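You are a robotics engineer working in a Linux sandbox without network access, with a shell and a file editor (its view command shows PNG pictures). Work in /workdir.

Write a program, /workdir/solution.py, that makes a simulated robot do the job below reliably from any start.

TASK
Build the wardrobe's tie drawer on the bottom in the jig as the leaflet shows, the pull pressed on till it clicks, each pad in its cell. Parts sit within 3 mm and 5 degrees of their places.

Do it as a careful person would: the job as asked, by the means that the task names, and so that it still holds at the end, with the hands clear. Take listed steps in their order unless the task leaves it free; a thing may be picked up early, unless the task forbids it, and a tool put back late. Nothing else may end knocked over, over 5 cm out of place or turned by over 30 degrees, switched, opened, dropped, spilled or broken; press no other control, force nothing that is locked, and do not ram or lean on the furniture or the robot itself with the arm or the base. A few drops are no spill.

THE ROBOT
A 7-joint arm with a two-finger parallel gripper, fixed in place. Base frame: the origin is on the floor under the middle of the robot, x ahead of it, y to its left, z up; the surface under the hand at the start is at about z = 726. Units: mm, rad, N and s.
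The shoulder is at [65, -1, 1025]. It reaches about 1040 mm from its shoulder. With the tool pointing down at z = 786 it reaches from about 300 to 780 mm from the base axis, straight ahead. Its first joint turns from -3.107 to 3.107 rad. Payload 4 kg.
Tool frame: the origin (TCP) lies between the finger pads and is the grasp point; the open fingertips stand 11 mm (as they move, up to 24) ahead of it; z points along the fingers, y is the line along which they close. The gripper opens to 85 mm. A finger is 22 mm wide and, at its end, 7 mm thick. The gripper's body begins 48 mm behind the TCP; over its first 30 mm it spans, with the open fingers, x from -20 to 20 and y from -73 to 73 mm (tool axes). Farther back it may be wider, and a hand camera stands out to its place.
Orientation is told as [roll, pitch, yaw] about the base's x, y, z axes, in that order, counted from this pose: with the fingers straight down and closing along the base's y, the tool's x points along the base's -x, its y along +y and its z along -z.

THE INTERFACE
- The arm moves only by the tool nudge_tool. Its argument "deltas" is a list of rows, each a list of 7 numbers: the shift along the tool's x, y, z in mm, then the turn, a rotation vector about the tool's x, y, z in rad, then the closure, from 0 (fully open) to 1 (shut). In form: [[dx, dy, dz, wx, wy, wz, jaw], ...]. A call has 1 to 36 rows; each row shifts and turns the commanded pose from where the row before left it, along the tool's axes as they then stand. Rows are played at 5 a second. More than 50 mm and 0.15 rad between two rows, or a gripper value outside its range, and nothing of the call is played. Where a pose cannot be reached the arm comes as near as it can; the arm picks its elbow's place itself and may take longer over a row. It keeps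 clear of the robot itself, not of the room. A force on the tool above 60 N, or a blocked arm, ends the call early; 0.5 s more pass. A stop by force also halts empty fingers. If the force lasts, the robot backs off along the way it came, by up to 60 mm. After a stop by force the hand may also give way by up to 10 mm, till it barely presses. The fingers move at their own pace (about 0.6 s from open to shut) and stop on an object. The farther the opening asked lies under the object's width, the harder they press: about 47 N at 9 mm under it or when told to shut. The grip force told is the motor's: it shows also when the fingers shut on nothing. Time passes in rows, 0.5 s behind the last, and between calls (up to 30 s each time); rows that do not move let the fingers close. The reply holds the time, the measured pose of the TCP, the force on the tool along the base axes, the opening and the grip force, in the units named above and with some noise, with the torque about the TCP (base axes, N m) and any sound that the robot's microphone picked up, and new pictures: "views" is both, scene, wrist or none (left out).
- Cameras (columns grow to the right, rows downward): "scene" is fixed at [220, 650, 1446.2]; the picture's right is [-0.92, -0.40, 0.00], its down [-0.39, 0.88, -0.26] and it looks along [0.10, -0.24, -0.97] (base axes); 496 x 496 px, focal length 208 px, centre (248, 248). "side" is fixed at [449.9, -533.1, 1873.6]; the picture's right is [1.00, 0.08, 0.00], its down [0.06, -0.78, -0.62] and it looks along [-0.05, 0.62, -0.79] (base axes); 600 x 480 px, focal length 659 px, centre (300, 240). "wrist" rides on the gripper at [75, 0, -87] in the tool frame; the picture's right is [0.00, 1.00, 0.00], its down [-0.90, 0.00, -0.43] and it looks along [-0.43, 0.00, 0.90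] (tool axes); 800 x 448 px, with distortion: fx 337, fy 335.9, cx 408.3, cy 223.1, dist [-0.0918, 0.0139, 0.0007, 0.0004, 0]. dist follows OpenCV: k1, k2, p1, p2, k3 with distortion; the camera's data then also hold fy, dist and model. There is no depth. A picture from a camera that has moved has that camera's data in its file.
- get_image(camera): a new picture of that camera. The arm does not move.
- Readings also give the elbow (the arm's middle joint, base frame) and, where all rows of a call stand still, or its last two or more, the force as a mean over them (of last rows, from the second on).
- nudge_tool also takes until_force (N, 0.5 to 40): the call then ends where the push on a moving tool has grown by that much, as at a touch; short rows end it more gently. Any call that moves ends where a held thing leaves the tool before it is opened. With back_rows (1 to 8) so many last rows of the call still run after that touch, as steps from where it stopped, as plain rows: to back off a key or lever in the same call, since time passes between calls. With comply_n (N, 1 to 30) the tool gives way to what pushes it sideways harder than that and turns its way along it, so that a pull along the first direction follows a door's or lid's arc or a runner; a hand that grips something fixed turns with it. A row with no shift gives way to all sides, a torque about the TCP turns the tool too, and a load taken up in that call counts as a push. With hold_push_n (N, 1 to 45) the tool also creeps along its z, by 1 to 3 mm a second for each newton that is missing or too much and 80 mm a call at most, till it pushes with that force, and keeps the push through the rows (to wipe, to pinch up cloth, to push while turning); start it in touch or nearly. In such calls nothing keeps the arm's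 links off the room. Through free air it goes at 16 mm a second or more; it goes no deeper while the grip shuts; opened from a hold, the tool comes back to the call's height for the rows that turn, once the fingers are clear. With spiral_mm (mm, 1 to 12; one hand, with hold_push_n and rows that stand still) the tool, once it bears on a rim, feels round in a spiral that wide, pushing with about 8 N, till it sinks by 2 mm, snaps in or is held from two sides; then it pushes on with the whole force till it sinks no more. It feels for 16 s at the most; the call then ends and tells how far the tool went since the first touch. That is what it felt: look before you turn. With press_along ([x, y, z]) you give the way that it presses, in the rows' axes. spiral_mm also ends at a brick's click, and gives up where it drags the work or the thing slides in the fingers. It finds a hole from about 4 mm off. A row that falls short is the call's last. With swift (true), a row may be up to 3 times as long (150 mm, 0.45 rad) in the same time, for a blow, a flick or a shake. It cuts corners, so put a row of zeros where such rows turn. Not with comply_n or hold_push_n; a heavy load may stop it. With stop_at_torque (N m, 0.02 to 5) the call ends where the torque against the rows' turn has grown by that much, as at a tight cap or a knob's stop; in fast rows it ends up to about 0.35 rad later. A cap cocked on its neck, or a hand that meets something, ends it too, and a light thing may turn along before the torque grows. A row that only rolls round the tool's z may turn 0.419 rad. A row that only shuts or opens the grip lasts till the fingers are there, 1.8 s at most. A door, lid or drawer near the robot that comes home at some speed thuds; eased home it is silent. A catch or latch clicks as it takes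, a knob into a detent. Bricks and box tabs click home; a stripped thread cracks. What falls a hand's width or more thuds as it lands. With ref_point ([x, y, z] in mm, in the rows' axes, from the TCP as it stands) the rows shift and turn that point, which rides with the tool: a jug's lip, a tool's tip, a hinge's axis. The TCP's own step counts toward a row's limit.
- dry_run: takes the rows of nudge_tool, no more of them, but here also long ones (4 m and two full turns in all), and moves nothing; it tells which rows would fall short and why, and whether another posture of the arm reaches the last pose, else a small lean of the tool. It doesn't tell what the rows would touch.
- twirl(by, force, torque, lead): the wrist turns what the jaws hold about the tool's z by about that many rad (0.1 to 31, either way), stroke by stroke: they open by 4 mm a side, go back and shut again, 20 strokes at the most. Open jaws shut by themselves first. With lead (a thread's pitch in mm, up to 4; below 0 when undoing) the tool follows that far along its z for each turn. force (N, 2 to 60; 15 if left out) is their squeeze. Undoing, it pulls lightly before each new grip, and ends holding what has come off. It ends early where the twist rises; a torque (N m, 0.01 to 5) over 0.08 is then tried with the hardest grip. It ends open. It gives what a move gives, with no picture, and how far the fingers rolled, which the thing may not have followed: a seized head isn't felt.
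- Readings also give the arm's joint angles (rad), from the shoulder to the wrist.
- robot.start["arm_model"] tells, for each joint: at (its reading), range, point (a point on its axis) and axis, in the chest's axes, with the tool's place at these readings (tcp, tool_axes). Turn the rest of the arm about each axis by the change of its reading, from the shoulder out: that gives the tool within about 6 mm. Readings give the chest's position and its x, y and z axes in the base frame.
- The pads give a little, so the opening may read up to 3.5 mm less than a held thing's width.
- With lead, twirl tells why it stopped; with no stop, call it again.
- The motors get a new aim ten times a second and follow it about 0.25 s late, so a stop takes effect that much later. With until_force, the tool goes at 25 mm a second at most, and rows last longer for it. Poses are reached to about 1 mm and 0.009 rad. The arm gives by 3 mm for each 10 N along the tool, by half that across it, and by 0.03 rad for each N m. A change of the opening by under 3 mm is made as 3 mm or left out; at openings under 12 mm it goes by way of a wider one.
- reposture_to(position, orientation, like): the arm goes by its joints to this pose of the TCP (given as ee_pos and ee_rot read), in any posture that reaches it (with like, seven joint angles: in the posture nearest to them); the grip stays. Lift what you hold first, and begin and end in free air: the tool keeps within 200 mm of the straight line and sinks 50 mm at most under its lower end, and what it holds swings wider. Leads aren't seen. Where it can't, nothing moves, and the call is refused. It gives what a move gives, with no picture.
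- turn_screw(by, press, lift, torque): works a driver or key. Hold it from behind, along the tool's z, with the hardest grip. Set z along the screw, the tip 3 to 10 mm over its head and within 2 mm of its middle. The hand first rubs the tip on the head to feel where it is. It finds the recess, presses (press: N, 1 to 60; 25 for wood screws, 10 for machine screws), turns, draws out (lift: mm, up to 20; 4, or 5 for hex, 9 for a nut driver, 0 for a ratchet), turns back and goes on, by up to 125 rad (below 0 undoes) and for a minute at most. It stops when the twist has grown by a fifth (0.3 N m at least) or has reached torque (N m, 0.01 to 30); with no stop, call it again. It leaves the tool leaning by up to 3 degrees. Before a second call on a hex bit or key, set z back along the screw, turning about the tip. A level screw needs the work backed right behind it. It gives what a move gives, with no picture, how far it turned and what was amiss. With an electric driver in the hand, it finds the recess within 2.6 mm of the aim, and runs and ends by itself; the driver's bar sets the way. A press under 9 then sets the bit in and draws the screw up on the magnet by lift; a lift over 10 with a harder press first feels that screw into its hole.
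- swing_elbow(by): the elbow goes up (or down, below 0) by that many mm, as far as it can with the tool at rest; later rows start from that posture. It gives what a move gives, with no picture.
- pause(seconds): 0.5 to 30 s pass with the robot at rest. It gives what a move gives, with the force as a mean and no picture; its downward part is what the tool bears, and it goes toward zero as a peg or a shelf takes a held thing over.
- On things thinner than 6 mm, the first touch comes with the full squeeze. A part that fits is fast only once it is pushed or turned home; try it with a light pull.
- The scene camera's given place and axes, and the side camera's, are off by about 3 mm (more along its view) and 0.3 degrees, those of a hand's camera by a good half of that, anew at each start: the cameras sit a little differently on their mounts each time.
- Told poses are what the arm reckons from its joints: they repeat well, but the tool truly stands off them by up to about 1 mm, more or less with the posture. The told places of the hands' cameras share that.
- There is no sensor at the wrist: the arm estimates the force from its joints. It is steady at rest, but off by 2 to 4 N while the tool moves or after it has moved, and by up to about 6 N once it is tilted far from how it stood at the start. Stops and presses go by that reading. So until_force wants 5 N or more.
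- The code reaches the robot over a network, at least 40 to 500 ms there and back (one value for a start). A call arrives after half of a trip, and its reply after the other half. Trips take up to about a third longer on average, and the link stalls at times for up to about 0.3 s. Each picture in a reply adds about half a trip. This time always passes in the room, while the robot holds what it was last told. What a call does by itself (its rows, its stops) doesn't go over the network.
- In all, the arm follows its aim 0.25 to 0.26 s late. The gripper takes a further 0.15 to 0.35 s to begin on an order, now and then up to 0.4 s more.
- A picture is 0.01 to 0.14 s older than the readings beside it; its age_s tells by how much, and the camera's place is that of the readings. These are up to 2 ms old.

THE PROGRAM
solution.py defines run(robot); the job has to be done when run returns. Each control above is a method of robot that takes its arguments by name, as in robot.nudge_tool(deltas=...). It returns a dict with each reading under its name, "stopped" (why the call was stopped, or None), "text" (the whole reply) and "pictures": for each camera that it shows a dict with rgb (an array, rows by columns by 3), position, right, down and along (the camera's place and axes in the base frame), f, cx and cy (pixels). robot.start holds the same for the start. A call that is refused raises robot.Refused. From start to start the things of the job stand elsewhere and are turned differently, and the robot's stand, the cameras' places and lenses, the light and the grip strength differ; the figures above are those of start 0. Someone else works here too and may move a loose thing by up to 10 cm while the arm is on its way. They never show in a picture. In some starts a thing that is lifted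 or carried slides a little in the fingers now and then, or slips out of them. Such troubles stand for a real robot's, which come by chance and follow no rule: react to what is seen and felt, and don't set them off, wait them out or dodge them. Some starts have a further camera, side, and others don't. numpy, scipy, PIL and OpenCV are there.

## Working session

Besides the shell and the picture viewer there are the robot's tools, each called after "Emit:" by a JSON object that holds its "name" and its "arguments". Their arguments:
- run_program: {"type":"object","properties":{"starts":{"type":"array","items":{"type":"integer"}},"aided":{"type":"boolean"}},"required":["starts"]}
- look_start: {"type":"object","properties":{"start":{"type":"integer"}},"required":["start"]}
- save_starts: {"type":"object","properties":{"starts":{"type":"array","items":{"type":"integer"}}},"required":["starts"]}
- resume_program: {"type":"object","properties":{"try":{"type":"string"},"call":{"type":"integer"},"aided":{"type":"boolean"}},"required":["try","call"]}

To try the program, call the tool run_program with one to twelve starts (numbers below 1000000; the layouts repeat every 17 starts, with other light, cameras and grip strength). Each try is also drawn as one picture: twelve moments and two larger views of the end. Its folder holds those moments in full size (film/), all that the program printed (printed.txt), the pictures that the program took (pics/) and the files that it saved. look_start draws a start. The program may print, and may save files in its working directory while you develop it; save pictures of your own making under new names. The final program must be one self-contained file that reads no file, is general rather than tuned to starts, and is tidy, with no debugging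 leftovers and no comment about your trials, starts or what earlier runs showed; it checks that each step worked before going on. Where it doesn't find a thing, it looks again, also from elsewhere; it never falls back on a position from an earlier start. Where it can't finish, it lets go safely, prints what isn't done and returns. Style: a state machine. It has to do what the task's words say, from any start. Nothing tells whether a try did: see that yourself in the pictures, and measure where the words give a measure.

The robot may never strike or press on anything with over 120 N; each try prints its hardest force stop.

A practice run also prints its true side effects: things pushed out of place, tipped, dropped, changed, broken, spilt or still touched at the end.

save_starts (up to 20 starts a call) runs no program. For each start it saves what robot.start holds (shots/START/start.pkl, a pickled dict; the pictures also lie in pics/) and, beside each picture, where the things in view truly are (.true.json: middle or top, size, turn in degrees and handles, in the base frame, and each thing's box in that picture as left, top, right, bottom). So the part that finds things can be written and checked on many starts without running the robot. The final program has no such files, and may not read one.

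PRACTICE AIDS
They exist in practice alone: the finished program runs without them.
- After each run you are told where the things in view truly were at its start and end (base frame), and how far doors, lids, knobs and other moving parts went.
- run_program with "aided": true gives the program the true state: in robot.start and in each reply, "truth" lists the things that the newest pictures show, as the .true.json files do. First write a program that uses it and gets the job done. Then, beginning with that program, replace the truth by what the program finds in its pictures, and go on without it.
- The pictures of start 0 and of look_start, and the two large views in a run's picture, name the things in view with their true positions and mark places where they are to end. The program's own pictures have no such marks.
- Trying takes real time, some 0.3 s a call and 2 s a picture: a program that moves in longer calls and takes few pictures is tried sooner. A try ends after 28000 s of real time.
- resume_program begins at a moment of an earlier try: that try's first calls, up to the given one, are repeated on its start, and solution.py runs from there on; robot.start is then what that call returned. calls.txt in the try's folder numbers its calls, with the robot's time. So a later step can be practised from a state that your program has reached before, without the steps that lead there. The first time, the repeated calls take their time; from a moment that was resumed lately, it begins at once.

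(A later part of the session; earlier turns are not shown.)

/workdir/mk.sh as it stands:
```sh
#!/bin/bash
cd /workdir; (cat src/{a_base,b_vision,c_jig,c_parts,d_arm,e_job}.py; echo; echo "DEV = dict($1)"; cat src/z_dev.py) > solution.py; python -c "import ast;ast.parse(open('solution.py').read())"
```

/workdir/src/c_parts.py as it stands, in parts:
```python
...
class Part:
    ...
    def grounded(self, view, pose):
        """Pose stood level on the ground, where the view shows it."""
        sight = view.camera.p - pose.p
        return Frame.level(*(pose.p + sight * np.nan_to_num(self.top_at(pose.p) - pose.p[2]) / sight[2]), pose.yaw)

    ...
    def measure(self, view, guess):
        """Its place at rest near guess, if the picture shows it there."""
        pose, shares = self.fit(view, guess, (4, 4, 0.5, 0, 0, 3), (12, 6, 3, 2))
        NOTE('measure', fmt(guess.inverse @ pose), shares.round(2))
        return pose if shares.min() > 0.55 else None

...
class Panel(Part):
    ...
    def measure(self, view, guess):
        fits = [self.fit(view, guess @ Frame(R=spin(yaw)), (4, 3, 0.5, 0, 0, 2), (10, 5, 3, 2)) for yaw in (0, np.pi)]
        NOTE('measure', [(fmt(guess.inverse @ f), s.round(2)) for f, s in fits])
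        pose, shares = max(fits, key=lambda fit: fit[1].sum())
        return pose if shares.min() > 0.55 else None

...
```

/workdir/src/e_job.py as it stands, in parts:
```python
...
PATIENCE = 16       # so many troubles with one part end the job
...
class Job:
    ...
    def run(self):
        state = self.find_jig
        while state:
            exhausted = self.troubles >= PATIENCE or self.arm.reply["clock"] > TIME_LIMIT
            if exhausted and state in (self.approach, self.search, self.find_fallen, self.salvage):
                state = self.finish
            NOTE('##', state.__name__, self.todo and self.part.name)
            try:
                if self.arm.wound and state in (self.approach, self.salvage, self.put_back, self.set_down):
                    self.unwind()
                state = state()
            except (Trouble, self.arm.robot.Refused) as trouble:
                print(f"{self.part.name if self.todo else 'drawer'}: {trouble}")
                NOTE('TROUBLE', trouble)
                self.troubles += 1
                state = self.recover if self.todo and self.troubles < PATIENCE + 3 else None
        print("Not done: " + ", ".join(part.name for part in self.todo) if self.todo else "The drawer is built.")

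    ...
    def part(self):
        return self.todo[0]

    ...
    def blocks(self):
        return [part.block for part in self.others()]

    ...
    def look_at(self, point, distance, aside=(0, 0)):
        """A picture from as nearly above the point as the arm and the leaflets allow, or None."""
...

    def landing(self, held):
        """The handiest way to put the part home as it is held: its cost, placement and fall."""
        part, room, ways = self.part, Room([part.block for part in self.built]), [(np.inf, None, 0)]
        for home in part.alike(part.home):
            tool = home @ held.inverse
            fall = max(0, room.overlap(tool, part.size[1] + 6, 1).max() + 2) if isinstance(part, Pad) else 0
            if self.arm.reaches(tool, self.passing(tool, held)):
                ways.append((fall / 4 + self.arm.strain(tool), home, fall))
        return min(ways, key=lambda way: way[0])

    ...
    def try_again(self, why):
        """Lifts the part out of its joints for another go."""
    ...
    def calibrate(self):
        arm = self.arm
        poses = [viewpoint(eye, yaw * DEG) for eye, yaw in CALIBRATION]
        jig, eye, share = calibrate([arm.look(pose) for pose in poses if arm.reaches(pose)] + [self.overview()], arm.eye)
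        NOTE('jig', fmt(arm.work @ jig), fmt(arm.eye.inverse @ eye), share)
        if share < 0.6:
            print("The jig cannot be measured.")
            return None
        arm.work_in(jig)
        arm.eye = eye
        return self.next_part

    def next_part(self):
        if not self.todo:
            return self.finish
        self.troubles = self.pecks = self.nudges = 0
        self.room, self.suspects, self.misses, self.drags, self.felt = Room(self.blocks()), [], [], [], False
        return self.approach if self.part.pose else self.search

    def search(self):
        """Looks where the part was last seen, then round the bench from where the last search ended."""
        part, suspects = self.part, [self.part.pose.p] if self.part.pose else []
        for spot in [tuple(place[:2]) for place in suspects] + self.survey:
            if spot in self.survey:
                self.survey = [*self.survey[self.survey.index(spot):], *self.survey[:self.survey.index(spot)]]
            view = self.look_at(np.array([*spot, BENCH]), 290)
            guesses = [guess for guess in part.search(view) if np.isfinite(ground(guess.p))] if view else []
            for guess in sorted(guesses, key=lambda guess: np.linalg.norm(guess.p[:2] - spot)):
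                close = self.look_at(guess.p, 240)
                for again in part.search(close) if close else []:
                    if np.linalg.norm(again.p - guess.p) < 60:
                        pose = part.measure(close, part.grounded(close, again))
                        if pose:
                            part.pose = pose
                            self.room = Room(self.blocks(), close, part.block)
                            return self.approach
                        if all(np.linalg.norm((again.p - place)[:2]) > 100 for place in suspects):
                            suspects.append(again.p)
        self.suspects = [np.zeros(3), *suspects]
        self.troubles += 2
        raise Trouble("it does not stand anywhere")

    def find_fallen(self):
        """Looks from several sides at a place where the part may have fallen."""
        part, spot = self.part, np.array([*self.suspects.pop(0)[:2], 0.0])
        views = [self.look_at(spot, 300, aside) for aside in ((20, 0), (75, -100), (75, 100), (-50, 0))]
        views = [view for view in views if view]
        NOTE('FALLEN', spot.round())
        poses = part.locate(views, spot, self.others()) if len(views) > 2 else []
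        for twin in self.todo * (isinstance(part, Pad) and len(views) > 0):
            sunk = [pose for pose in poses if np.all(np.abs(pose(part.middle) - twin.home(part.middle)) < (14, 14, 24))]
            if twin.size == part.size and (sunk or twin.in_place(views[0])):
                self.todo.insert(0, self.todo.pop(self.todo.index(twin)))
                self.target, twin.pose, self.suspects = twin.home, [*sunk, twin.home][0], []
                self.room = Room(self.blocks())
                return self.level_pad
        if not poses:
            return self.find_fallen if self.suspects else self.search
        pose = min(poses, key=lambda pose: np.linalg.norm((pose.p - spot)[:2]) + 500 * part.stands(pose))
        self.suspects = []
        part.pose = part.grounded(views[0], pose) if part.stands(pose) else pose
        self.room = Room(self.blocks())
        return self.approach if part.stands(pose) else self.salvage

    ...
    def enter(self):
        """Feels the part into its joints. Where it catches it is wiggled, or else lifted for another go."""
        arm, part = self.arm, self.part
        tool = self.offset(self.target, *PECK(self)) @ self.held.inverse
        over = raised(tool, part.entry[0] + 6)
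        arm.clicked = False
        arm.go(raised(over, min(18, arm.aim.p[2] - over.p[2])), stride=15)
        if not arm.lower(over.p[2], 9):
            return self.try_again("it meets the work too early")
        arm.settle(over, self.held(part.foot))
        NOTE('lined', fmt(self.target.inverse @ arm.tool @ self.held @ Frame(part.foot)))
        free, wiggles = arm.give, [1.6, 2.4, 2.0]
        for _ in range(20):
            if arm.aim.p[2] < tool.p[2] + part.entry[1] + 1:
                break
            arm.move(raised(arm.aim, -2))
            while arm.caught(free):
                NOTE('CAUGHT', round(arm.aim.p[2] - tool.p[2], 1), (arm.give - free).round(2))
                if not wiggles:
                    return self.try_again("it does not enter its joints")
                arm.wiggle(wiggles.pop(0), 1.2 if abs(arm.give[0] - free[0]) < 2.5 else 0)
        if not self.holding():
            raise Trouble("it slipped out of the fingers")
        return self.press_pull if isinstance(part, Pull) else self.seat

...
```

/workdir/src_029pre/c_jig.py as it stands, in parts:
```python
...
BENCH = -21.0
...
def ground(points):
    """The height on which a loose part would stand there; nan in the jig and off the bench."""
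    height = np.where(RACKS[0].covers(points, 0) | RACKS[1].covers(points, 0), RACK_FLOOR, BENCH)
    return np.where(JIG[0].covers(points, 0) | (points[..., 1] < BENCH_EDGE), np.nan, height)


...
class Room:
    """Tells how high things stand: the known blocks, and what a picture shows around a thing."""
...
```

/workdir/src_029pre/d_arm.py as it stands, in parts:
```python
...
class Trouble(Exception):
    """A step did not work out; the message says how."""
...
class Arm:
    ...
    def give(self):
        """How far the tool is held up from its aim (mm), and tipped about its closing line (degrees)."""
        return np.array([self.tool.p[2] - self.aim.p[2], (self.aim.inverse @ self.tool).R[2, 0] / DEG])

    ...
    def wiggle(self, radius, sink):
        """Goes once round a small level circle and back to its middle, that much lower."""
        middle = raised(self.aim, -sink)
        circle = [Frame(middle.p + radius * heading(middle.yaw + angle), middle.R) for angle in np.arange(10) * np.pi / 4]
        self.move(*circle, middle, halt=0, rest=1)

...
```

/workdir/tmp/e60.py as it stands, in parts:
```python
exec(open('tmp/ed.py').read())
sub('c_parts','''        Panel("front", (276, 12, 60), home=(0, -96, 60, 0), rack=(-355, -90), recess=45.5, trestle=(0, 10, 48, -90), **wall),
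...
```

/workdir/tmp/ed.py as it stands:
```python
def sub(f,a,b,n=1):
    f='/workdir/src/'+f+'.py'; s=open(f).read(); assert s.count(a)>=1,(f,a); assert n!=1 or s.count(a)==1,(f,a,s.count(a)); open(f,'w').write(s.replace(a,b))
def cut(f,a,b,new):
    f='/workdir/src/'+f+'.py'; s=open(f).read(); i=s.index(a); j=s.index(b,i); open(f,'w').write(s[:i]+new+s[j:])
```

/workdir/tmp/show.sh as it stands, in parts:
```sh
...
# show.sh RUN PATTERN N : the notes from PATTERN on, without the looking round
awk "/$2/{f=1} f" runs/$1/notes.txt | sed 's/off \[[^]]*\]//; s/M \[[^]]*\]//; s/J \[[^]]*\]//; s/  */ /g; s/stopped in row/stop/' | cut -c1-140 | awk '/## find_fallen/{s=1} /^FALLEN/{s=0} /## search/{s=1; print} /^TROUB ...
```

View /workdir/tmp/m.png

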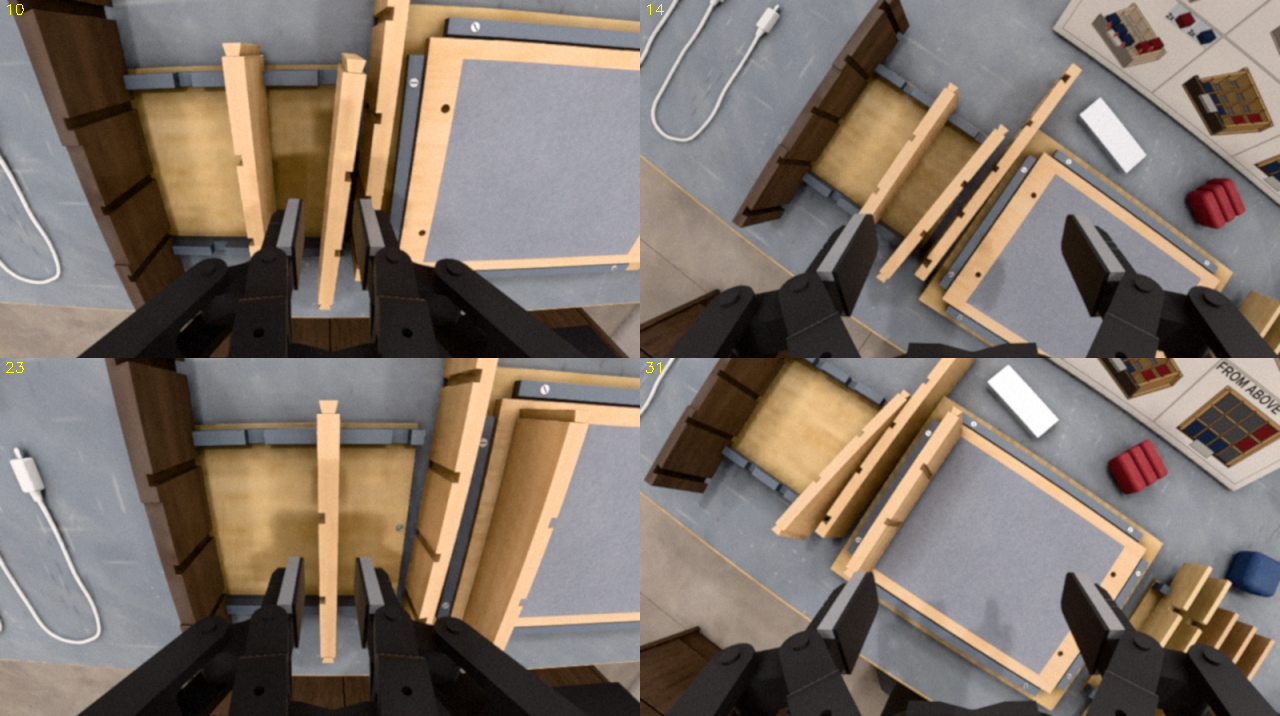

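```bash
cd /workdir; cat > tmp/e61.py <<'EOF'
exec(open('tmp/ed.py').read())
cut('e_job','''    def search(self):
        """Looks where the part was last seen''','''    def find_fallen(self):''','''    def search(self):
        view = self.seek(self.part)
        if view:
            self.room, self.suspects = Room(self.blocks(), view, self.part.block), []
            return self.approach
        self.suspects.insert(0, np.zeros(3))
        self.troubles += 2
        raise Trouble("it does not stand anywhere")

''')
sub('e_job','''    def landing(self, held):''','''    def seek(self, part):
        """Looks for a standing part where it was last seen, then round the bench from where the last search ended.
        Returns the picture that shows it, or None; then it has noted where something like it lies."""
        self.suspects = [pose.p for pose in (part.pose, part.store) if pose][:1]
        for spot in [tuple(place[:2]) for place in self.suspects] + self.survey:
            if spot in self.survey:
                self.survey = [*self.survey[self.survey.index(spot):], *self.survey[:self.survey.index(spot)]]
            view = self.look_at(np.array([*spot, BENCH]), 290)
            guesses = [guess for guess in part.search(view) if np.isfinite(ground(guess.p))] if view else []
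            for guess in sorted(guesses, key=lambda guess: np.linalg.norm(guess.p[:2] - spot)):
                close = self.look_at(guess.p, 240)
                for again in part.search(close) if close else []:
                    if np.linalg.norm(again.p - guess.p) < 60:
                        pose = part.measure(close, part.grounded(close, again))
                        if pose:
                            part.pose = pose
                            return close
                        if all(np.linalg.norm((again.p - place)[:2]) > 100 for place in self.suspects):
                            self.suspects.append(again.p)
        return None

    def landing(self, held):''')
sub('e_job','''        arm.eye = eye
        return self.next_part
''','''        arm.eye = eye
        return self.find_back

    def find_back(self):
        """The back may stand loose on the bench. Then the taller front, which the leaflet
        shows in the same step, goes in first so as not to be in the fingers' way."""
        back, front = self.todo[2:4]
        view = self.look_at(back.pose.p, 240)
        if not (view and back.measure(view, back.pose)):
            self.seek(back)
            self.todo[2:4] = front, back
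        return self.next_part
''')
sub('e_job','''        return self.approach if self.part.pose else self.search

    def search''','''        return self.approach if self.part.pose and self.part.pose is self.part.store else self.search

    def search''')
sub('e_job','''                state = self.recover if self.todo and self.troubles < PATIENCE + 3 else None
''','''                if self.room:
                    state = self.recover
                if not self.todo or self.troubles >= PATIENCE + 3:
                    state = None
''')
sub('e_job','''                if not wiggles:
                    return self.try_again("it does not enter its joints")
                arm.wiggle(wiggles.pop(0), 1.2 if abs(arm.give[0] - free[0]) < 2.5 else 0)
''','''                borne = arm.give[0] - free[0]
                if wiggles:
                    arm.wiggle(wiggles.pop(0), 1.2 if abs(borne) < 2.5 else 0)
                elif borne < 0.35 and isinstance(part, Panel):      # nothing bears it: both its joints hold it level
                    return self.seat
                else:
                    return self.try_again("it does not enter its joints")
''')
EOF
python tmp/e61.py; ./mk.sh "drop={'Panel':0.3},until=4"; grep -n "PECK 1\|PECK 2" runs/029*/notes.txt | head; sed -n '/def mk/,$p' mkres.py | head -5; cat mkres.py | head -20
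```

```text
runs/029_start128/notes.txt:545:PECK 1 [ 0.   0.8 -0.8]
runs/029_start128/notes.txt:580:PECK 2 [ 0.  -0.8  0.8]
# usage: mkres.py TRY N "extra dev options" : builds solution.py to resume just before part N; prints the call number
import sys,pickle,re,subprocess,numpy as np
t,n=sys.argv[1],int(sys.argv[2]); M=pickle.load(open(f'runs/{t}/views.pkl','rb'))[-1]
st=M.get('start') or pickle.load(open(f"shots/{t.split('start')[1]}/start.pkl",'rb'))
L=open(f'runs/{t}/notes.txt').read().split('\n'); i=[k for k,l in enumerate(L) if l.startswith('## next_part')][n]
clock=float(re.search(r't=([\d.]+)',[l for l in L[:i] if l.startswith('  t=')][-1]).group(1))
C=[l.split() for l in open(f'runs/{t}/calls.txt') if l[0].isdigit()]; call=min(C,key=lambda c:abs(float(c[1])-clock))
R=dict(n=n,work=[a.tolist() for a in M['work']],eye=[a.tolist() for a in M['eye']],start={k:st[k] for k in('arm_model','chest position','chest axes')})
subprocess.run(['./mk.sh',f'resume={R!r}, {sys.argv[3]}']); print(t,clock,call)
```

Emit:
{"name": "run_program", "arguments": {"starts": [139,145,147,148,152,153], "aided": true}}

```text
start 139: the program ran to its end; ended at 390 s after 202 calls; force stops 0; side effects: none; picture: runs/030_start139/film.png
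truly, at the start (base frame, mm): drawer side middle [465.0, 260.0, 755.0], turned -90.0 degrees; drawer side middle [465.0, 310.0, 755.0], turned 90.0 degrees; beech drawer back middle [469.0, 478.0, 744.0], turned -18.0 degrees; walnut drawer front middle [465.0, 410.0, 765.0], turned -180.0 degrees; long divider middle [465.0, -140.0, 753.0], turned 0.0 degrees; long divider middle [465.0, -170.0, 753.0], turned 0.0 degrees; short divider middle [465.0, -200.0, 753.0], turned 0.0 degrees; short divider middle [465.0, -230.0, 753.0], turned 0.0 degrees; short divider middle [465.0, -260.0, 753.0], turned 0.0 degrees; watch cushion middle [758.0, -252.0, 737.0], turned -102.0 degrees; watch cushion middle [605.0, -347.0, 737.0], turned 84.0 degrees; watch cushion middle [373.0, -400.0, 737.0], turned 72.0 degrees; ring pad middle [628.0, -436.0, 735.0], turned -60.0 degrees; ring pad middle [647.0, -207.0, 735.0], turned -169.0 degrees; edge pull middle [647.0, -98.0, 725.0], turned -68.0 degrees; drawer bottom middle [465.0, 55.0, 736.0], turned -90.0 degrees
truly, at the end (base frame, mm): drawer side middle [465.0, 175.0, 761.0], turned -90.0 degrees; drawer side middle [465.0, -65.0, 761.0], turned 90.0 degrees; beech drawer back middle [561.0, 55.0, 765.0], turned 90.0 degrees; walnut drawer front middle [368.0, 55.0, 771.0], turned -90.0 degrees; long divider middle [465.0, -140.0, 753.0], turned 0.0 degrees; long divider middle [465.0, -170.0, 753.0], turned 0.0 degrees; short divider middle [465.0, -200.0, 753.0], turned 0.0 degrees; short divider middle [465.0, -230.0, 753.0], turned 0.0 degrees; short divider middle [465.0, -260.0, 753.0], turned 0.0 degrees; watch cushion middle [758.0, -252.0, 737.0], turned -102.0 degrees; watch cushion middle [605.0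, -347.0, 737.0], turned 84.0 degrees; watch cushion middle [373.0, -400.0, 737.0], turned 72.0 degrees; ring pad middle [628.0, -436.0, 735.0], turned -60.0 degrees; ring pad middle [647.0, -207.0, 735.0], turned -169.0 degrees; edge pull middle [647.0, -98.0, 725.0], turned -68.0 degrees; drawer bottom middle [465.0, 55.0, 736.0], turned -90.0 degrees
front: the hand was stopped on its way (forced: the held thing left the tool)
back: the hand was stopped on its way (forced: the held thing left the tool)
stop until

start 145: the program ran to its end; ended at 490 s after 207 calls; force stops 0; side effects: none; picture: runs/030_start145/film.png
truly, at the start (base frame, mm): drawer side middle [465.0, 310.0, 755.0], turned -90.0 degrees; drawer side middle [465.0, 360.0, 755.0], turned 90.0 degrees; beech drawer back middle [518.0, 275.0, 744.0], turned -2.0 degrees; walnut drawer front middle [465.0, 460.0, 765.0], turned -180.0 degrees; long divider middle [465.0, -90.0, 753.0], turned 0.0 degrees; long divider middle [465.0, -120.0, 753.0], turned 0.0 degrees; short divider middle [465.0, -150.0, 753.0], turned 0.0 degrees; short divider middle [465.0, -180.0, 753.0], turned 0.0 degrees; short divider middle [465.0, -210.0, 753.0], turned 0.0 degrees; watch cushion middle [357.0, -315.0, 737.0], turned -82.0 degrees; watch cushion middle [473.0, -333.0, 737.0], turned -176.0 degrees; watch cushion middle [625.0, -178.0, 737.0], turned -170.0 degrees; ring pad middle [611.0, -355.0, 735.0], turned 154.0 degrees; ring pad middle [643.0, 27.0, 735.0], turned 63.0 degrees; edge pull middle [635.0, 183.0, 725.0], turned 75.0 degrees; drawer bottom middle [465.0, 105.0, 736.0], turned -90.0 degrees
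truly, at the end (base frame, mm): drawer side middle [465.0, 226.0, 761.0], turned -90.0 degrees; drawer side middle [465.0, -15.0, 761.0], turned 90.0 degrees; beech drawer back middle [561.0, 106.0, 765.0], turned 90.0 degrees; walnut drawer front middle [369.0, 105.0, 771.0], turned -90.0 degrees; long divider middle [465.0, -90.0, 753.0], turned 0.0 degrees; long divider middle [465.0, -120.0, 753.0], turned 0.0 degrees; short divider middle [465.0, -150.0, 753.0], turned 0.0 degrees; short divider middle [465.0, -180.0, 753.0], turned 0.0 degrees; short divider middle [465.0, -210.0, 753.0], turned 0.0 degrees; watch cushion middle [357.0, -315.0, 737.0], turned -82.0 degrees; watch cushion middle [473.0, -333.0, 737.0], turned -176.0 degrees; watch cushion middle [625.0, -178.0, 737.0], turned -170.0 degrees; ring pad middle [611.0, -355.0, 735.0], turned 154.0 degrees; ring pad middle [643.0, 27.0, 735.0], turned 63.0 degrees; edge pull middle [635.0, 183.0, 725.0], turned 75.0 degrees; drawer bottom middle [465.0, 105.0, 736.0], turned -90.0 degrees
left side: the hand was stopped on its way (forced: the held thing left the tool)
right side: the hand was stopped on its way (forced: the held thing left the tool)
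stop until

start 147: the program ran to its end; ended at 227 s after 138 calls; force stops 0; side effects: none; picture: runs/030_start147/film.png
truly, at the start (base frame, mm): drawer side middle [145.0, 583.0, 755.0], turned -45.0 degrees; drawer side middle [110.0, 619.0, 755.0], turned 135.0 degrees; beech drawer back middle [74.0, 654.0, 759.0], turned -135.0 degrees; walnut drawer front middle [39.0, 689.0, 765.0], turned -135.0 degrees; long divider middle [428.0, 301.0, 753.0], turned 45.0 degrees; long divider middle [449.0, 279.0, 753.0], turned 45.0 degrees; short divider middle [470.0, 258.0, 753.0], turned 45.0 degrees; short divider middle [491.0, 237.0, 753.0], turned 45.0 degrees; short divider middle [513.0, 216.0, 753.0], turned 45.0 degrees; watch cushion middle [479.0, 65.0, 737.0], turned -141.0 degrees; watch cushion middle [553.0, 167.0, 737.0], turned 96.0 degrees; watch cushion middle [626.0, 355.0, 737.0], turned -42.0 degrees; ring pad middle [590.0, 33.0, 735.0], turned 140.0 degrees; ring pad middle [280.0, 675.0, 735.0], turned -127.0 degrees; edge pull middle [407.0, 565.0, 725.0], turned 81.0 degrees; drawer bottom middle [290.0, 438.0, 736.0], turned -45.0 degrees
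truly, at the end (base frame, mm): drawer side middle [205.0, 523.0, 761.0], turned -45.0 degrees; drawer side middle [374.0, 353.0, 761.0], turned 135.0 degrees; beech drawer back middle [358.0, 506.0, 765.0], turned 135.0 degrees; walnut drawer front middle [221.0, 370.0, 771.0], turned -45.0 degrees; long divider middle [428.0, 301.0, 753.0], turned 45.0 degrees; long divider middle [449.0, 279.0, 753.0], turned 45.0 degrees; short divider middle [470.0, 258.0, 753.0], turned 45.0 degrees; short divider middle [491.0, 237.0, 753.0], turned 45.0 degrees; short divider middle [513.0, 216.0, 753.0], turned 45.0 degrees; watch cushion middle [479.0, 65.0, 737.0], turned -141.0 degrees; watch cushion middle [553.0, 167.0, 737.0], turned 96.0 degrees; watch cushion middle [626.0, 355.0, 737.0], turned -42.0 degrees; ring pad middle [590.0, 33.0, 735.0], turned 140.0 degrees; ring pad middle [280.0, 675.0, 735.0], turned -127.0 degrees; edge pull middle [407.0, 565.0, 725.0], turned 81.0 degrees; drawer bottom middle [290.0, 438.0, 736.0], turned -45.0 degrees
stop until

start 148: the program ran to its end; ended at 393 s after 206 calls; force stops 0; side effects: none; picture: runs/030_start148/film.png
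truly, at the start (base frame, mm): drawer side middle [415.0, 260.0, 755.0], turned -90.0 degrees; drawer side middle [415.0, 310.0, 755.0], turned 90.0 degrees; beech drawer back middle [510.0, 447.0, 744.0], turned 5.0 degrees; walnut drawer front middle [415.0, 410.0, 765.0], turned -180.0 degrees; long divider middle [415.0, -140.0, 753.0], turned 0.0 degrees; long divider middle [415.0, -170.0, 753.0], turned 0.0 degrees; short divider middle [415.0, -200.0, 753.0], turned 0.0 degrees; short divider middle [415.0, -230.0, 753.0], turned 0.0 degrees; short divider middle [415.0, -260.0, 753.0], turned 0.0 degrees; watch cushion middle [274.0, -235.0, 737.0], turned -100.0 degrees; watch cushion middle [405.0, -350.0, 737.0], turned -83.0 degrees; watch cushion middle [507.0, -383.0, 737.0], turned 11.0 degrees; ring pad middle [681.0, -219.0, 735.0], turned -110.0 degrees; ring pad middle [584.0, 71.0, 735.0], turned -31.0 degrees; edge pull middle [563.0, 266.0, 725.0], turned 126.0 degrees; green wax tin middle [430.0, -510.0, 732.0], turned -90.0 degrees
truly, at the end (base frame, mm): drawer side middle [415.0, 175.0, 761.0], turned -90.0 degrees; drawer side middle [415.0, -65.0, 761.0], turned 90.0 degrees; beech drawer back middle [512.0, 56.0, 765.0], turned 90.0 degrees; walnut drawer front middle [319.0, 55.0, 771.0], turned -90.0 degrees; long divider middle [416.0, -140.0, 753.0], turned 0.0 degrees; long divider middle [415.0, -168.0, 753.0], turned 0.0 degrees; short divider middle [415.0, -200.0, 753.0], turned 0.0 degrees; short divider middle [415.0, -230.0, 753.0], turned 0.0 degrees; short divider middle [415.0, -260.0, 753.0], turned 0.0 degrees; watch cushion middle [274.0, -235.0, 737.0], turned -100.0 degrees; watch cushion middle [405.0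, -350.0, 737.0], turned -83.0 degrees; watch cushion middle [507.0, -383.0, 737.0], turned 11.0 degrees; ring pad middle [681.0, -219.0, 735.0], turned -110.0 degrees; ring pad middle [584.0, 71.0, 735.0], turned -31.0 degrees; edge pull middle [563.0, 264.0, 725.0], turned 127.0 degrees; drawer bottom middle [415.0, 55.0, 736.0], turned -90.0 degrees
left side: the hand was stopped on its way (forced: the held thing left the tool)
back: the hand was stopped on its way (forced: the held thing left the tool)
stop until

start 152: the program ran to its end; ended at 260 s after 156 calls; force stops 0; side effects: none; picture: runs/030_start152/film.png
truly, at the start (base frame, mm): drawer side middle [180.0, 619.0, 755.0], turned -45.0 degrees; drawer side middle [145.0, 654.0, 755.0], turned 135.0 degrees; beech drawer back middle [5.0, 786.0, 744.0], turned 72.0 degrees; walnut drawer front middle [74.0, 725.0, 765.0], turned -135.0 degrees; long divider middle [463.0, 336.0, 753.0], turned 45.0 degrees; long divider middle [484.0, 315.0, 753.0], turned 45.0 degrees; short divider middle [506.0, 293.0, 753.0], turned 45.0 degrees; short divider middle [527.0, 272.0, 753.0], turned 45.0 degrees; short divider middle [548.0, 251.0, 753.0], turned 45.0 degrees; watch cushion middle [685.0, 308.0, 737.0], turned -60.0 degrees; watch cushion middle [643.0, 221.0, 737.0], turned 124.0 degrees; watch cushion middle [643.0, 420.0, 737.0], turned -136.0 degrees; ring pad middle [576.0, 160.0, 735.0], turned -138.0 degrees; ring pad middle [313.0, 248.0, 735.0], turned 155.0 degrees; edge pull middle [393.0, 675.0, 725.0], turned -21.0 degrees; drawer bottom middle [325.0, 474.0, 736.0], turned -45.0 degrees
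truly, at the end (base frame, mm): drawer side middle [241.0, 559.0, 761.0], turned -45.0 degrees; drawer side middle [411.0, 389.0, 761.0], turned 135.0 degrees; beech drawer back middle [394.0, 542.0, 765.0], turned 135.0 degrees; walnut drawer front middle [258.0, 406.0, 771.0], turned -45.0 degrees; long divider middle [463.0, 336.0, 753.0], turned 45.0 degrees; long divider middle [484.0, 315.0, 753.0], turned 45.0 degrees; short divider middle [506.0, 293.0, 753.0], turned 45.0 degrees; short divider middle [527.0, 272.0, 753.0], turned 45.0 degrees; short divider middle [548.0, 251.0, 753.0], turned 45.0 degrees; watch cushion middle [685.0, 308.0, 737.0], turned -60.0 degrees; watch cushion middle [643.0, 221.0, 737.0], turned 124.0 degrees; watch cushion middle [643.0, 420.0, 737.0], turned -136.0 degrees; ring pad middle [576.0, 160.0, 735.0], turned -138.0 degrees; ring pad middle [313.0, 248.0, 735.0], turned 155.0 degrees; edge pull middle [393.0, 675.0, 725.0], turned -21.0 degrees; drawer bottom middle [326.0, 474.0, 736.0], turned -45.0 degrees
stop until

start 153: the program ran to its end; ended at 269 s after 166 calls; force stops 0; side effects: none; picture: runs/030_start153/film.png
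truly, at the start (base frame, mm): drawer side middle [145.0, 583.0, 755.0], turned -45.0 degrees; drawer side middle [110.0, 619.0, 755.0], turned 135.0 degrees; beech drawer back middle [260.0, 679.0, 744.0], turned 147.0 degrees; walnut drawer front middle [39.0, 689.0, 765.0], turned -135.0 degrees; long divider middle [428.0, 301.0, 753.0], turned 45.0 degrees; long divider middle [449.0, 279.0, 753.0], turned 45.0 degrees; short divider middle [470.0, 258.0, 753.0], turned 45.0 degrees; short divider middle [491.0, 237.0, 753.0], turned 45.0 degrees; short divider middle [513.0, 216.0, 753.0], turned 45.0 degrees; watch cushion middle [507.0, 12.0, 737.0], turned -122.0 degrees; watch cushion middle [525.0, 105.0, 737.0], turned -6.0 degrees; watch cushion middle [714.0, 248.0, 737.0], turned -123.0 degrees; ring pad middle [726.0, 412.0, 735.0], turned 148.0 degrees; ring pad middle [403.0, 559.0, 735.0], turned 112.0 degrees; edge pull middle [528.0, 388.0, 725.0], turned -153.0 degrees; drawer bottom middle [290.0, 438.0, 736.0], turned -45.0 degrees
truly, at the end (base frame, mm): drawer side middle [205.0, 524.0, 761.0], turned -45.0 degrees; drawer side middle [375.0, 354.0, 761.0], turned 135.0 degrees; beech drawer back middle [358.0, 507.0, 765.0], turned 135.0 degrees; walnut drawer front middle [223.0, 371.0, 771.0], turned -45.0 degrees; long divider middle [428.0, 301.0, 753.0], turned 45.0 degrees; long divider middle [449.0, 279.0, 753.0], turned 45.0 degrees; short divider middle [470.0, 258.0, 753.0], turned 45.0 degrees; short divider middle [491.0, 237.0, 753.0], turned 45.0 degrees; short divider middle [513.0, 216.0, 753.0], turned 45.0 degrees; watch cushion middle [507.0, 12.0, 737.0], turned -122.0 degrees; watch cushion middle [525.0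, 105.0, 737.0], turned -6.0 degrees; watch cushion middle [714.0, 248.0, 737.0], turned -123.0 degrees; ring pad middle [726.0, 412.0, 735.0], turned 148.0 degrees; ring pad middle [403.0, 559.0, 735.0], turned 112.0 degrees; edge pull middle [528.0, 388.0, 725.0], turned -153.0 degrees; drawer bottom middle [290.0, 439.0, 736.0], turned -45.0 degrees
stop until
```

```bash
cd /workdir; grep -c CAUGHT runs/030_start*/notes.txt; grep -h "^## next_part" runs/030_start*/notes.txt | cut -c14- | tr '\n' ';'
```

```text
runs/030_start139/notes.txt:0
runs/030_start145/notes.txt:2
runs/030_start147/notes.txt:2
runs/030_start148/notes.txt:2
runs/030_start152/notes.txt:7
runs/030_start153/notes.txt:6
left side;right side;front;back;near long divider;left side;right side;front;back;near long divider;left side;right side;back;front;near long divider;left side;right side;front;back;near long divider;left side;right side;front;back;near long divider;left side;right side;front;back;near long divider;
```

```bash
cd /workdir; for s in 145 147 148 152 153; do echo == $s; grep "^## enter\|CAUGHT\|^SEATED\|^SITS\|^lined" runs/030_start$s/notes.txt | sed 's/## enter/\n>/' | cut -c1-60 | tr '\n' ' ' | sed 's/ > /\n> /g' | grep CAUGHT; echo; done
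```

```text
== 145
> back lined (0.25 0.01 5.64 | -0.00 -0.11 -0.04) CAUGHT 46.0 [1.8  0.06] CAUGHT 44.8 [3. 0.] SEATED (0.36 0.11 -0.06 | -0.00 -0.11 -0.04) SITS [-1.15  0.02  0.02] 0.1 

== 147
> back lined (-0.11 -0.27 7.21 | -0.00 0.11 0.02) CAUGHT 44.0 [ 2. -0.] SEATED (-0.02 0.02 -0.39 | -0.00 0.11 -0.09) SITS [ 0.21 -0.58 -0.13] 0.0 
> front lined (-0.14 -0.17 -4.60 | -0.00 0.00 -0.07) CAUGHT 44.0 [ 1.  -0.4] SEATED (-0.15 -0.46 0.50 | -0.00 0.11 0.04) SITS [-0.2  -1.23 -0.06] -0.1 

== 148
> front lined (-0.24 -0.25 -7.09 | 0.00 0.11 0.13) CAUGHT 46.0 [ 1.1 -0.4] SEATED (-0.42 -0.65 0.00 | 0.00 0.06 0.01) SITS [-0.41 -0.45 -0.05] 0.2 
> back lined (0.07 0.27 6.50 | 0.23 -0.00 -0.04) CAUGHT 40.0 [ 0.3  -0.29] SEATED (0.27 -0.23 -0.20 | -0.00 -0.12 -0.38) SITS [-1.22  0.7  -0.11] -0.2 

== 152
> front lined (0.30 0.32 -4.61 | -0.11 -0.17 -0.09) CAUGHT 50.0 [ 2.3  -0.11] CAUGHT 48.8 [ 3.5  -0.11] CAUGHT 48.8 [ 3.6  -0.11] CAUGHT 48.8 [ 3.5  -0.11] 
> front lined (-0.02 -0.11 -4.84 | -0.17 -0.11 -0.30) CAUGHT 44.0 [2.6 0. ] CAUGHT 44.0 [ 2.6 -0. ] SEATED (0.26 0.37 -0.14 | -0.11 -0.00 -0.48) SITS [ 0.17  0.81 -0.08] -0.1 
> back lined (0.04 -0.18 6.53 | -0.00 0.11 0.00) CAUGHT 44.0 [ 1.6  -0.63] SEATED (-0.00 -0.45 -0.87 | -0.00 0.11 0.06) SITS [ 0.14  0.45 -0.13] 0.1 

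== 153
> front lined (-0.26 0.15 -5.71 | 0.00 -0.00 0.00) CAUGHT 46.0 [2. 0.] CAUGHT 44.8 [3.2 0. ] CAUGHT 44.8 [ 3.1 -0. ] CAUGHT 44.8 [ 3.2 -0. ] 
> front lined (-0.28 0.04 -5.81 | -0.11 0.00 -0.46) CAUGHT 46.0 [ 1.   -0.52] SEATED (-0.55 0.44 0.10 | -0.12 -0.29 -0.40) SITS [ 0.6   0.11 -0.01] -0.4 
> back lined (-0.12 -0.00 6.03 | -0.00 0.11 0.06) CAUGHT 42.0 [ 1.5 -0.4] SEATED (0.32 -0.92 -0.07 | 0.11 0.17 0.06) SITS [-0.6   0.73 -0.13] 0.1 
```

```bash
cd /workdir; cat final.py; rm -rf src_031; cp -r src src_031; python final.py solution.py; cp solution.py final_031.py; wc solution.py; grep -n "NOTE\|LOG\|PECK(" solution.py; awk 'length>125' solution.py | head
```

```text
import re,ast,sys
s=''.join(open(f'src/{f}.py').read() for f in 'a_base b_vision c_jig c_parts d_arm e_job'.split())
s=re.sub(r'(?m)^ *(NOTE|LOG)\(.*\n','',s).replace('PECK(self)','PECKS[self.pecks % len(PECKS)]').rstrip()+'\n'
assert 'NOTE' not in s and 'LOG(' not in s and 'fmt(' not in s
ast.parse(s); open(sys.argv[1],'w').write(s); print(len(s.split('\n')),'lines; longest',max(map(len,s.split('\n'))))
1817 lines; longest 125
 1816 11512 93152 solution.py
```

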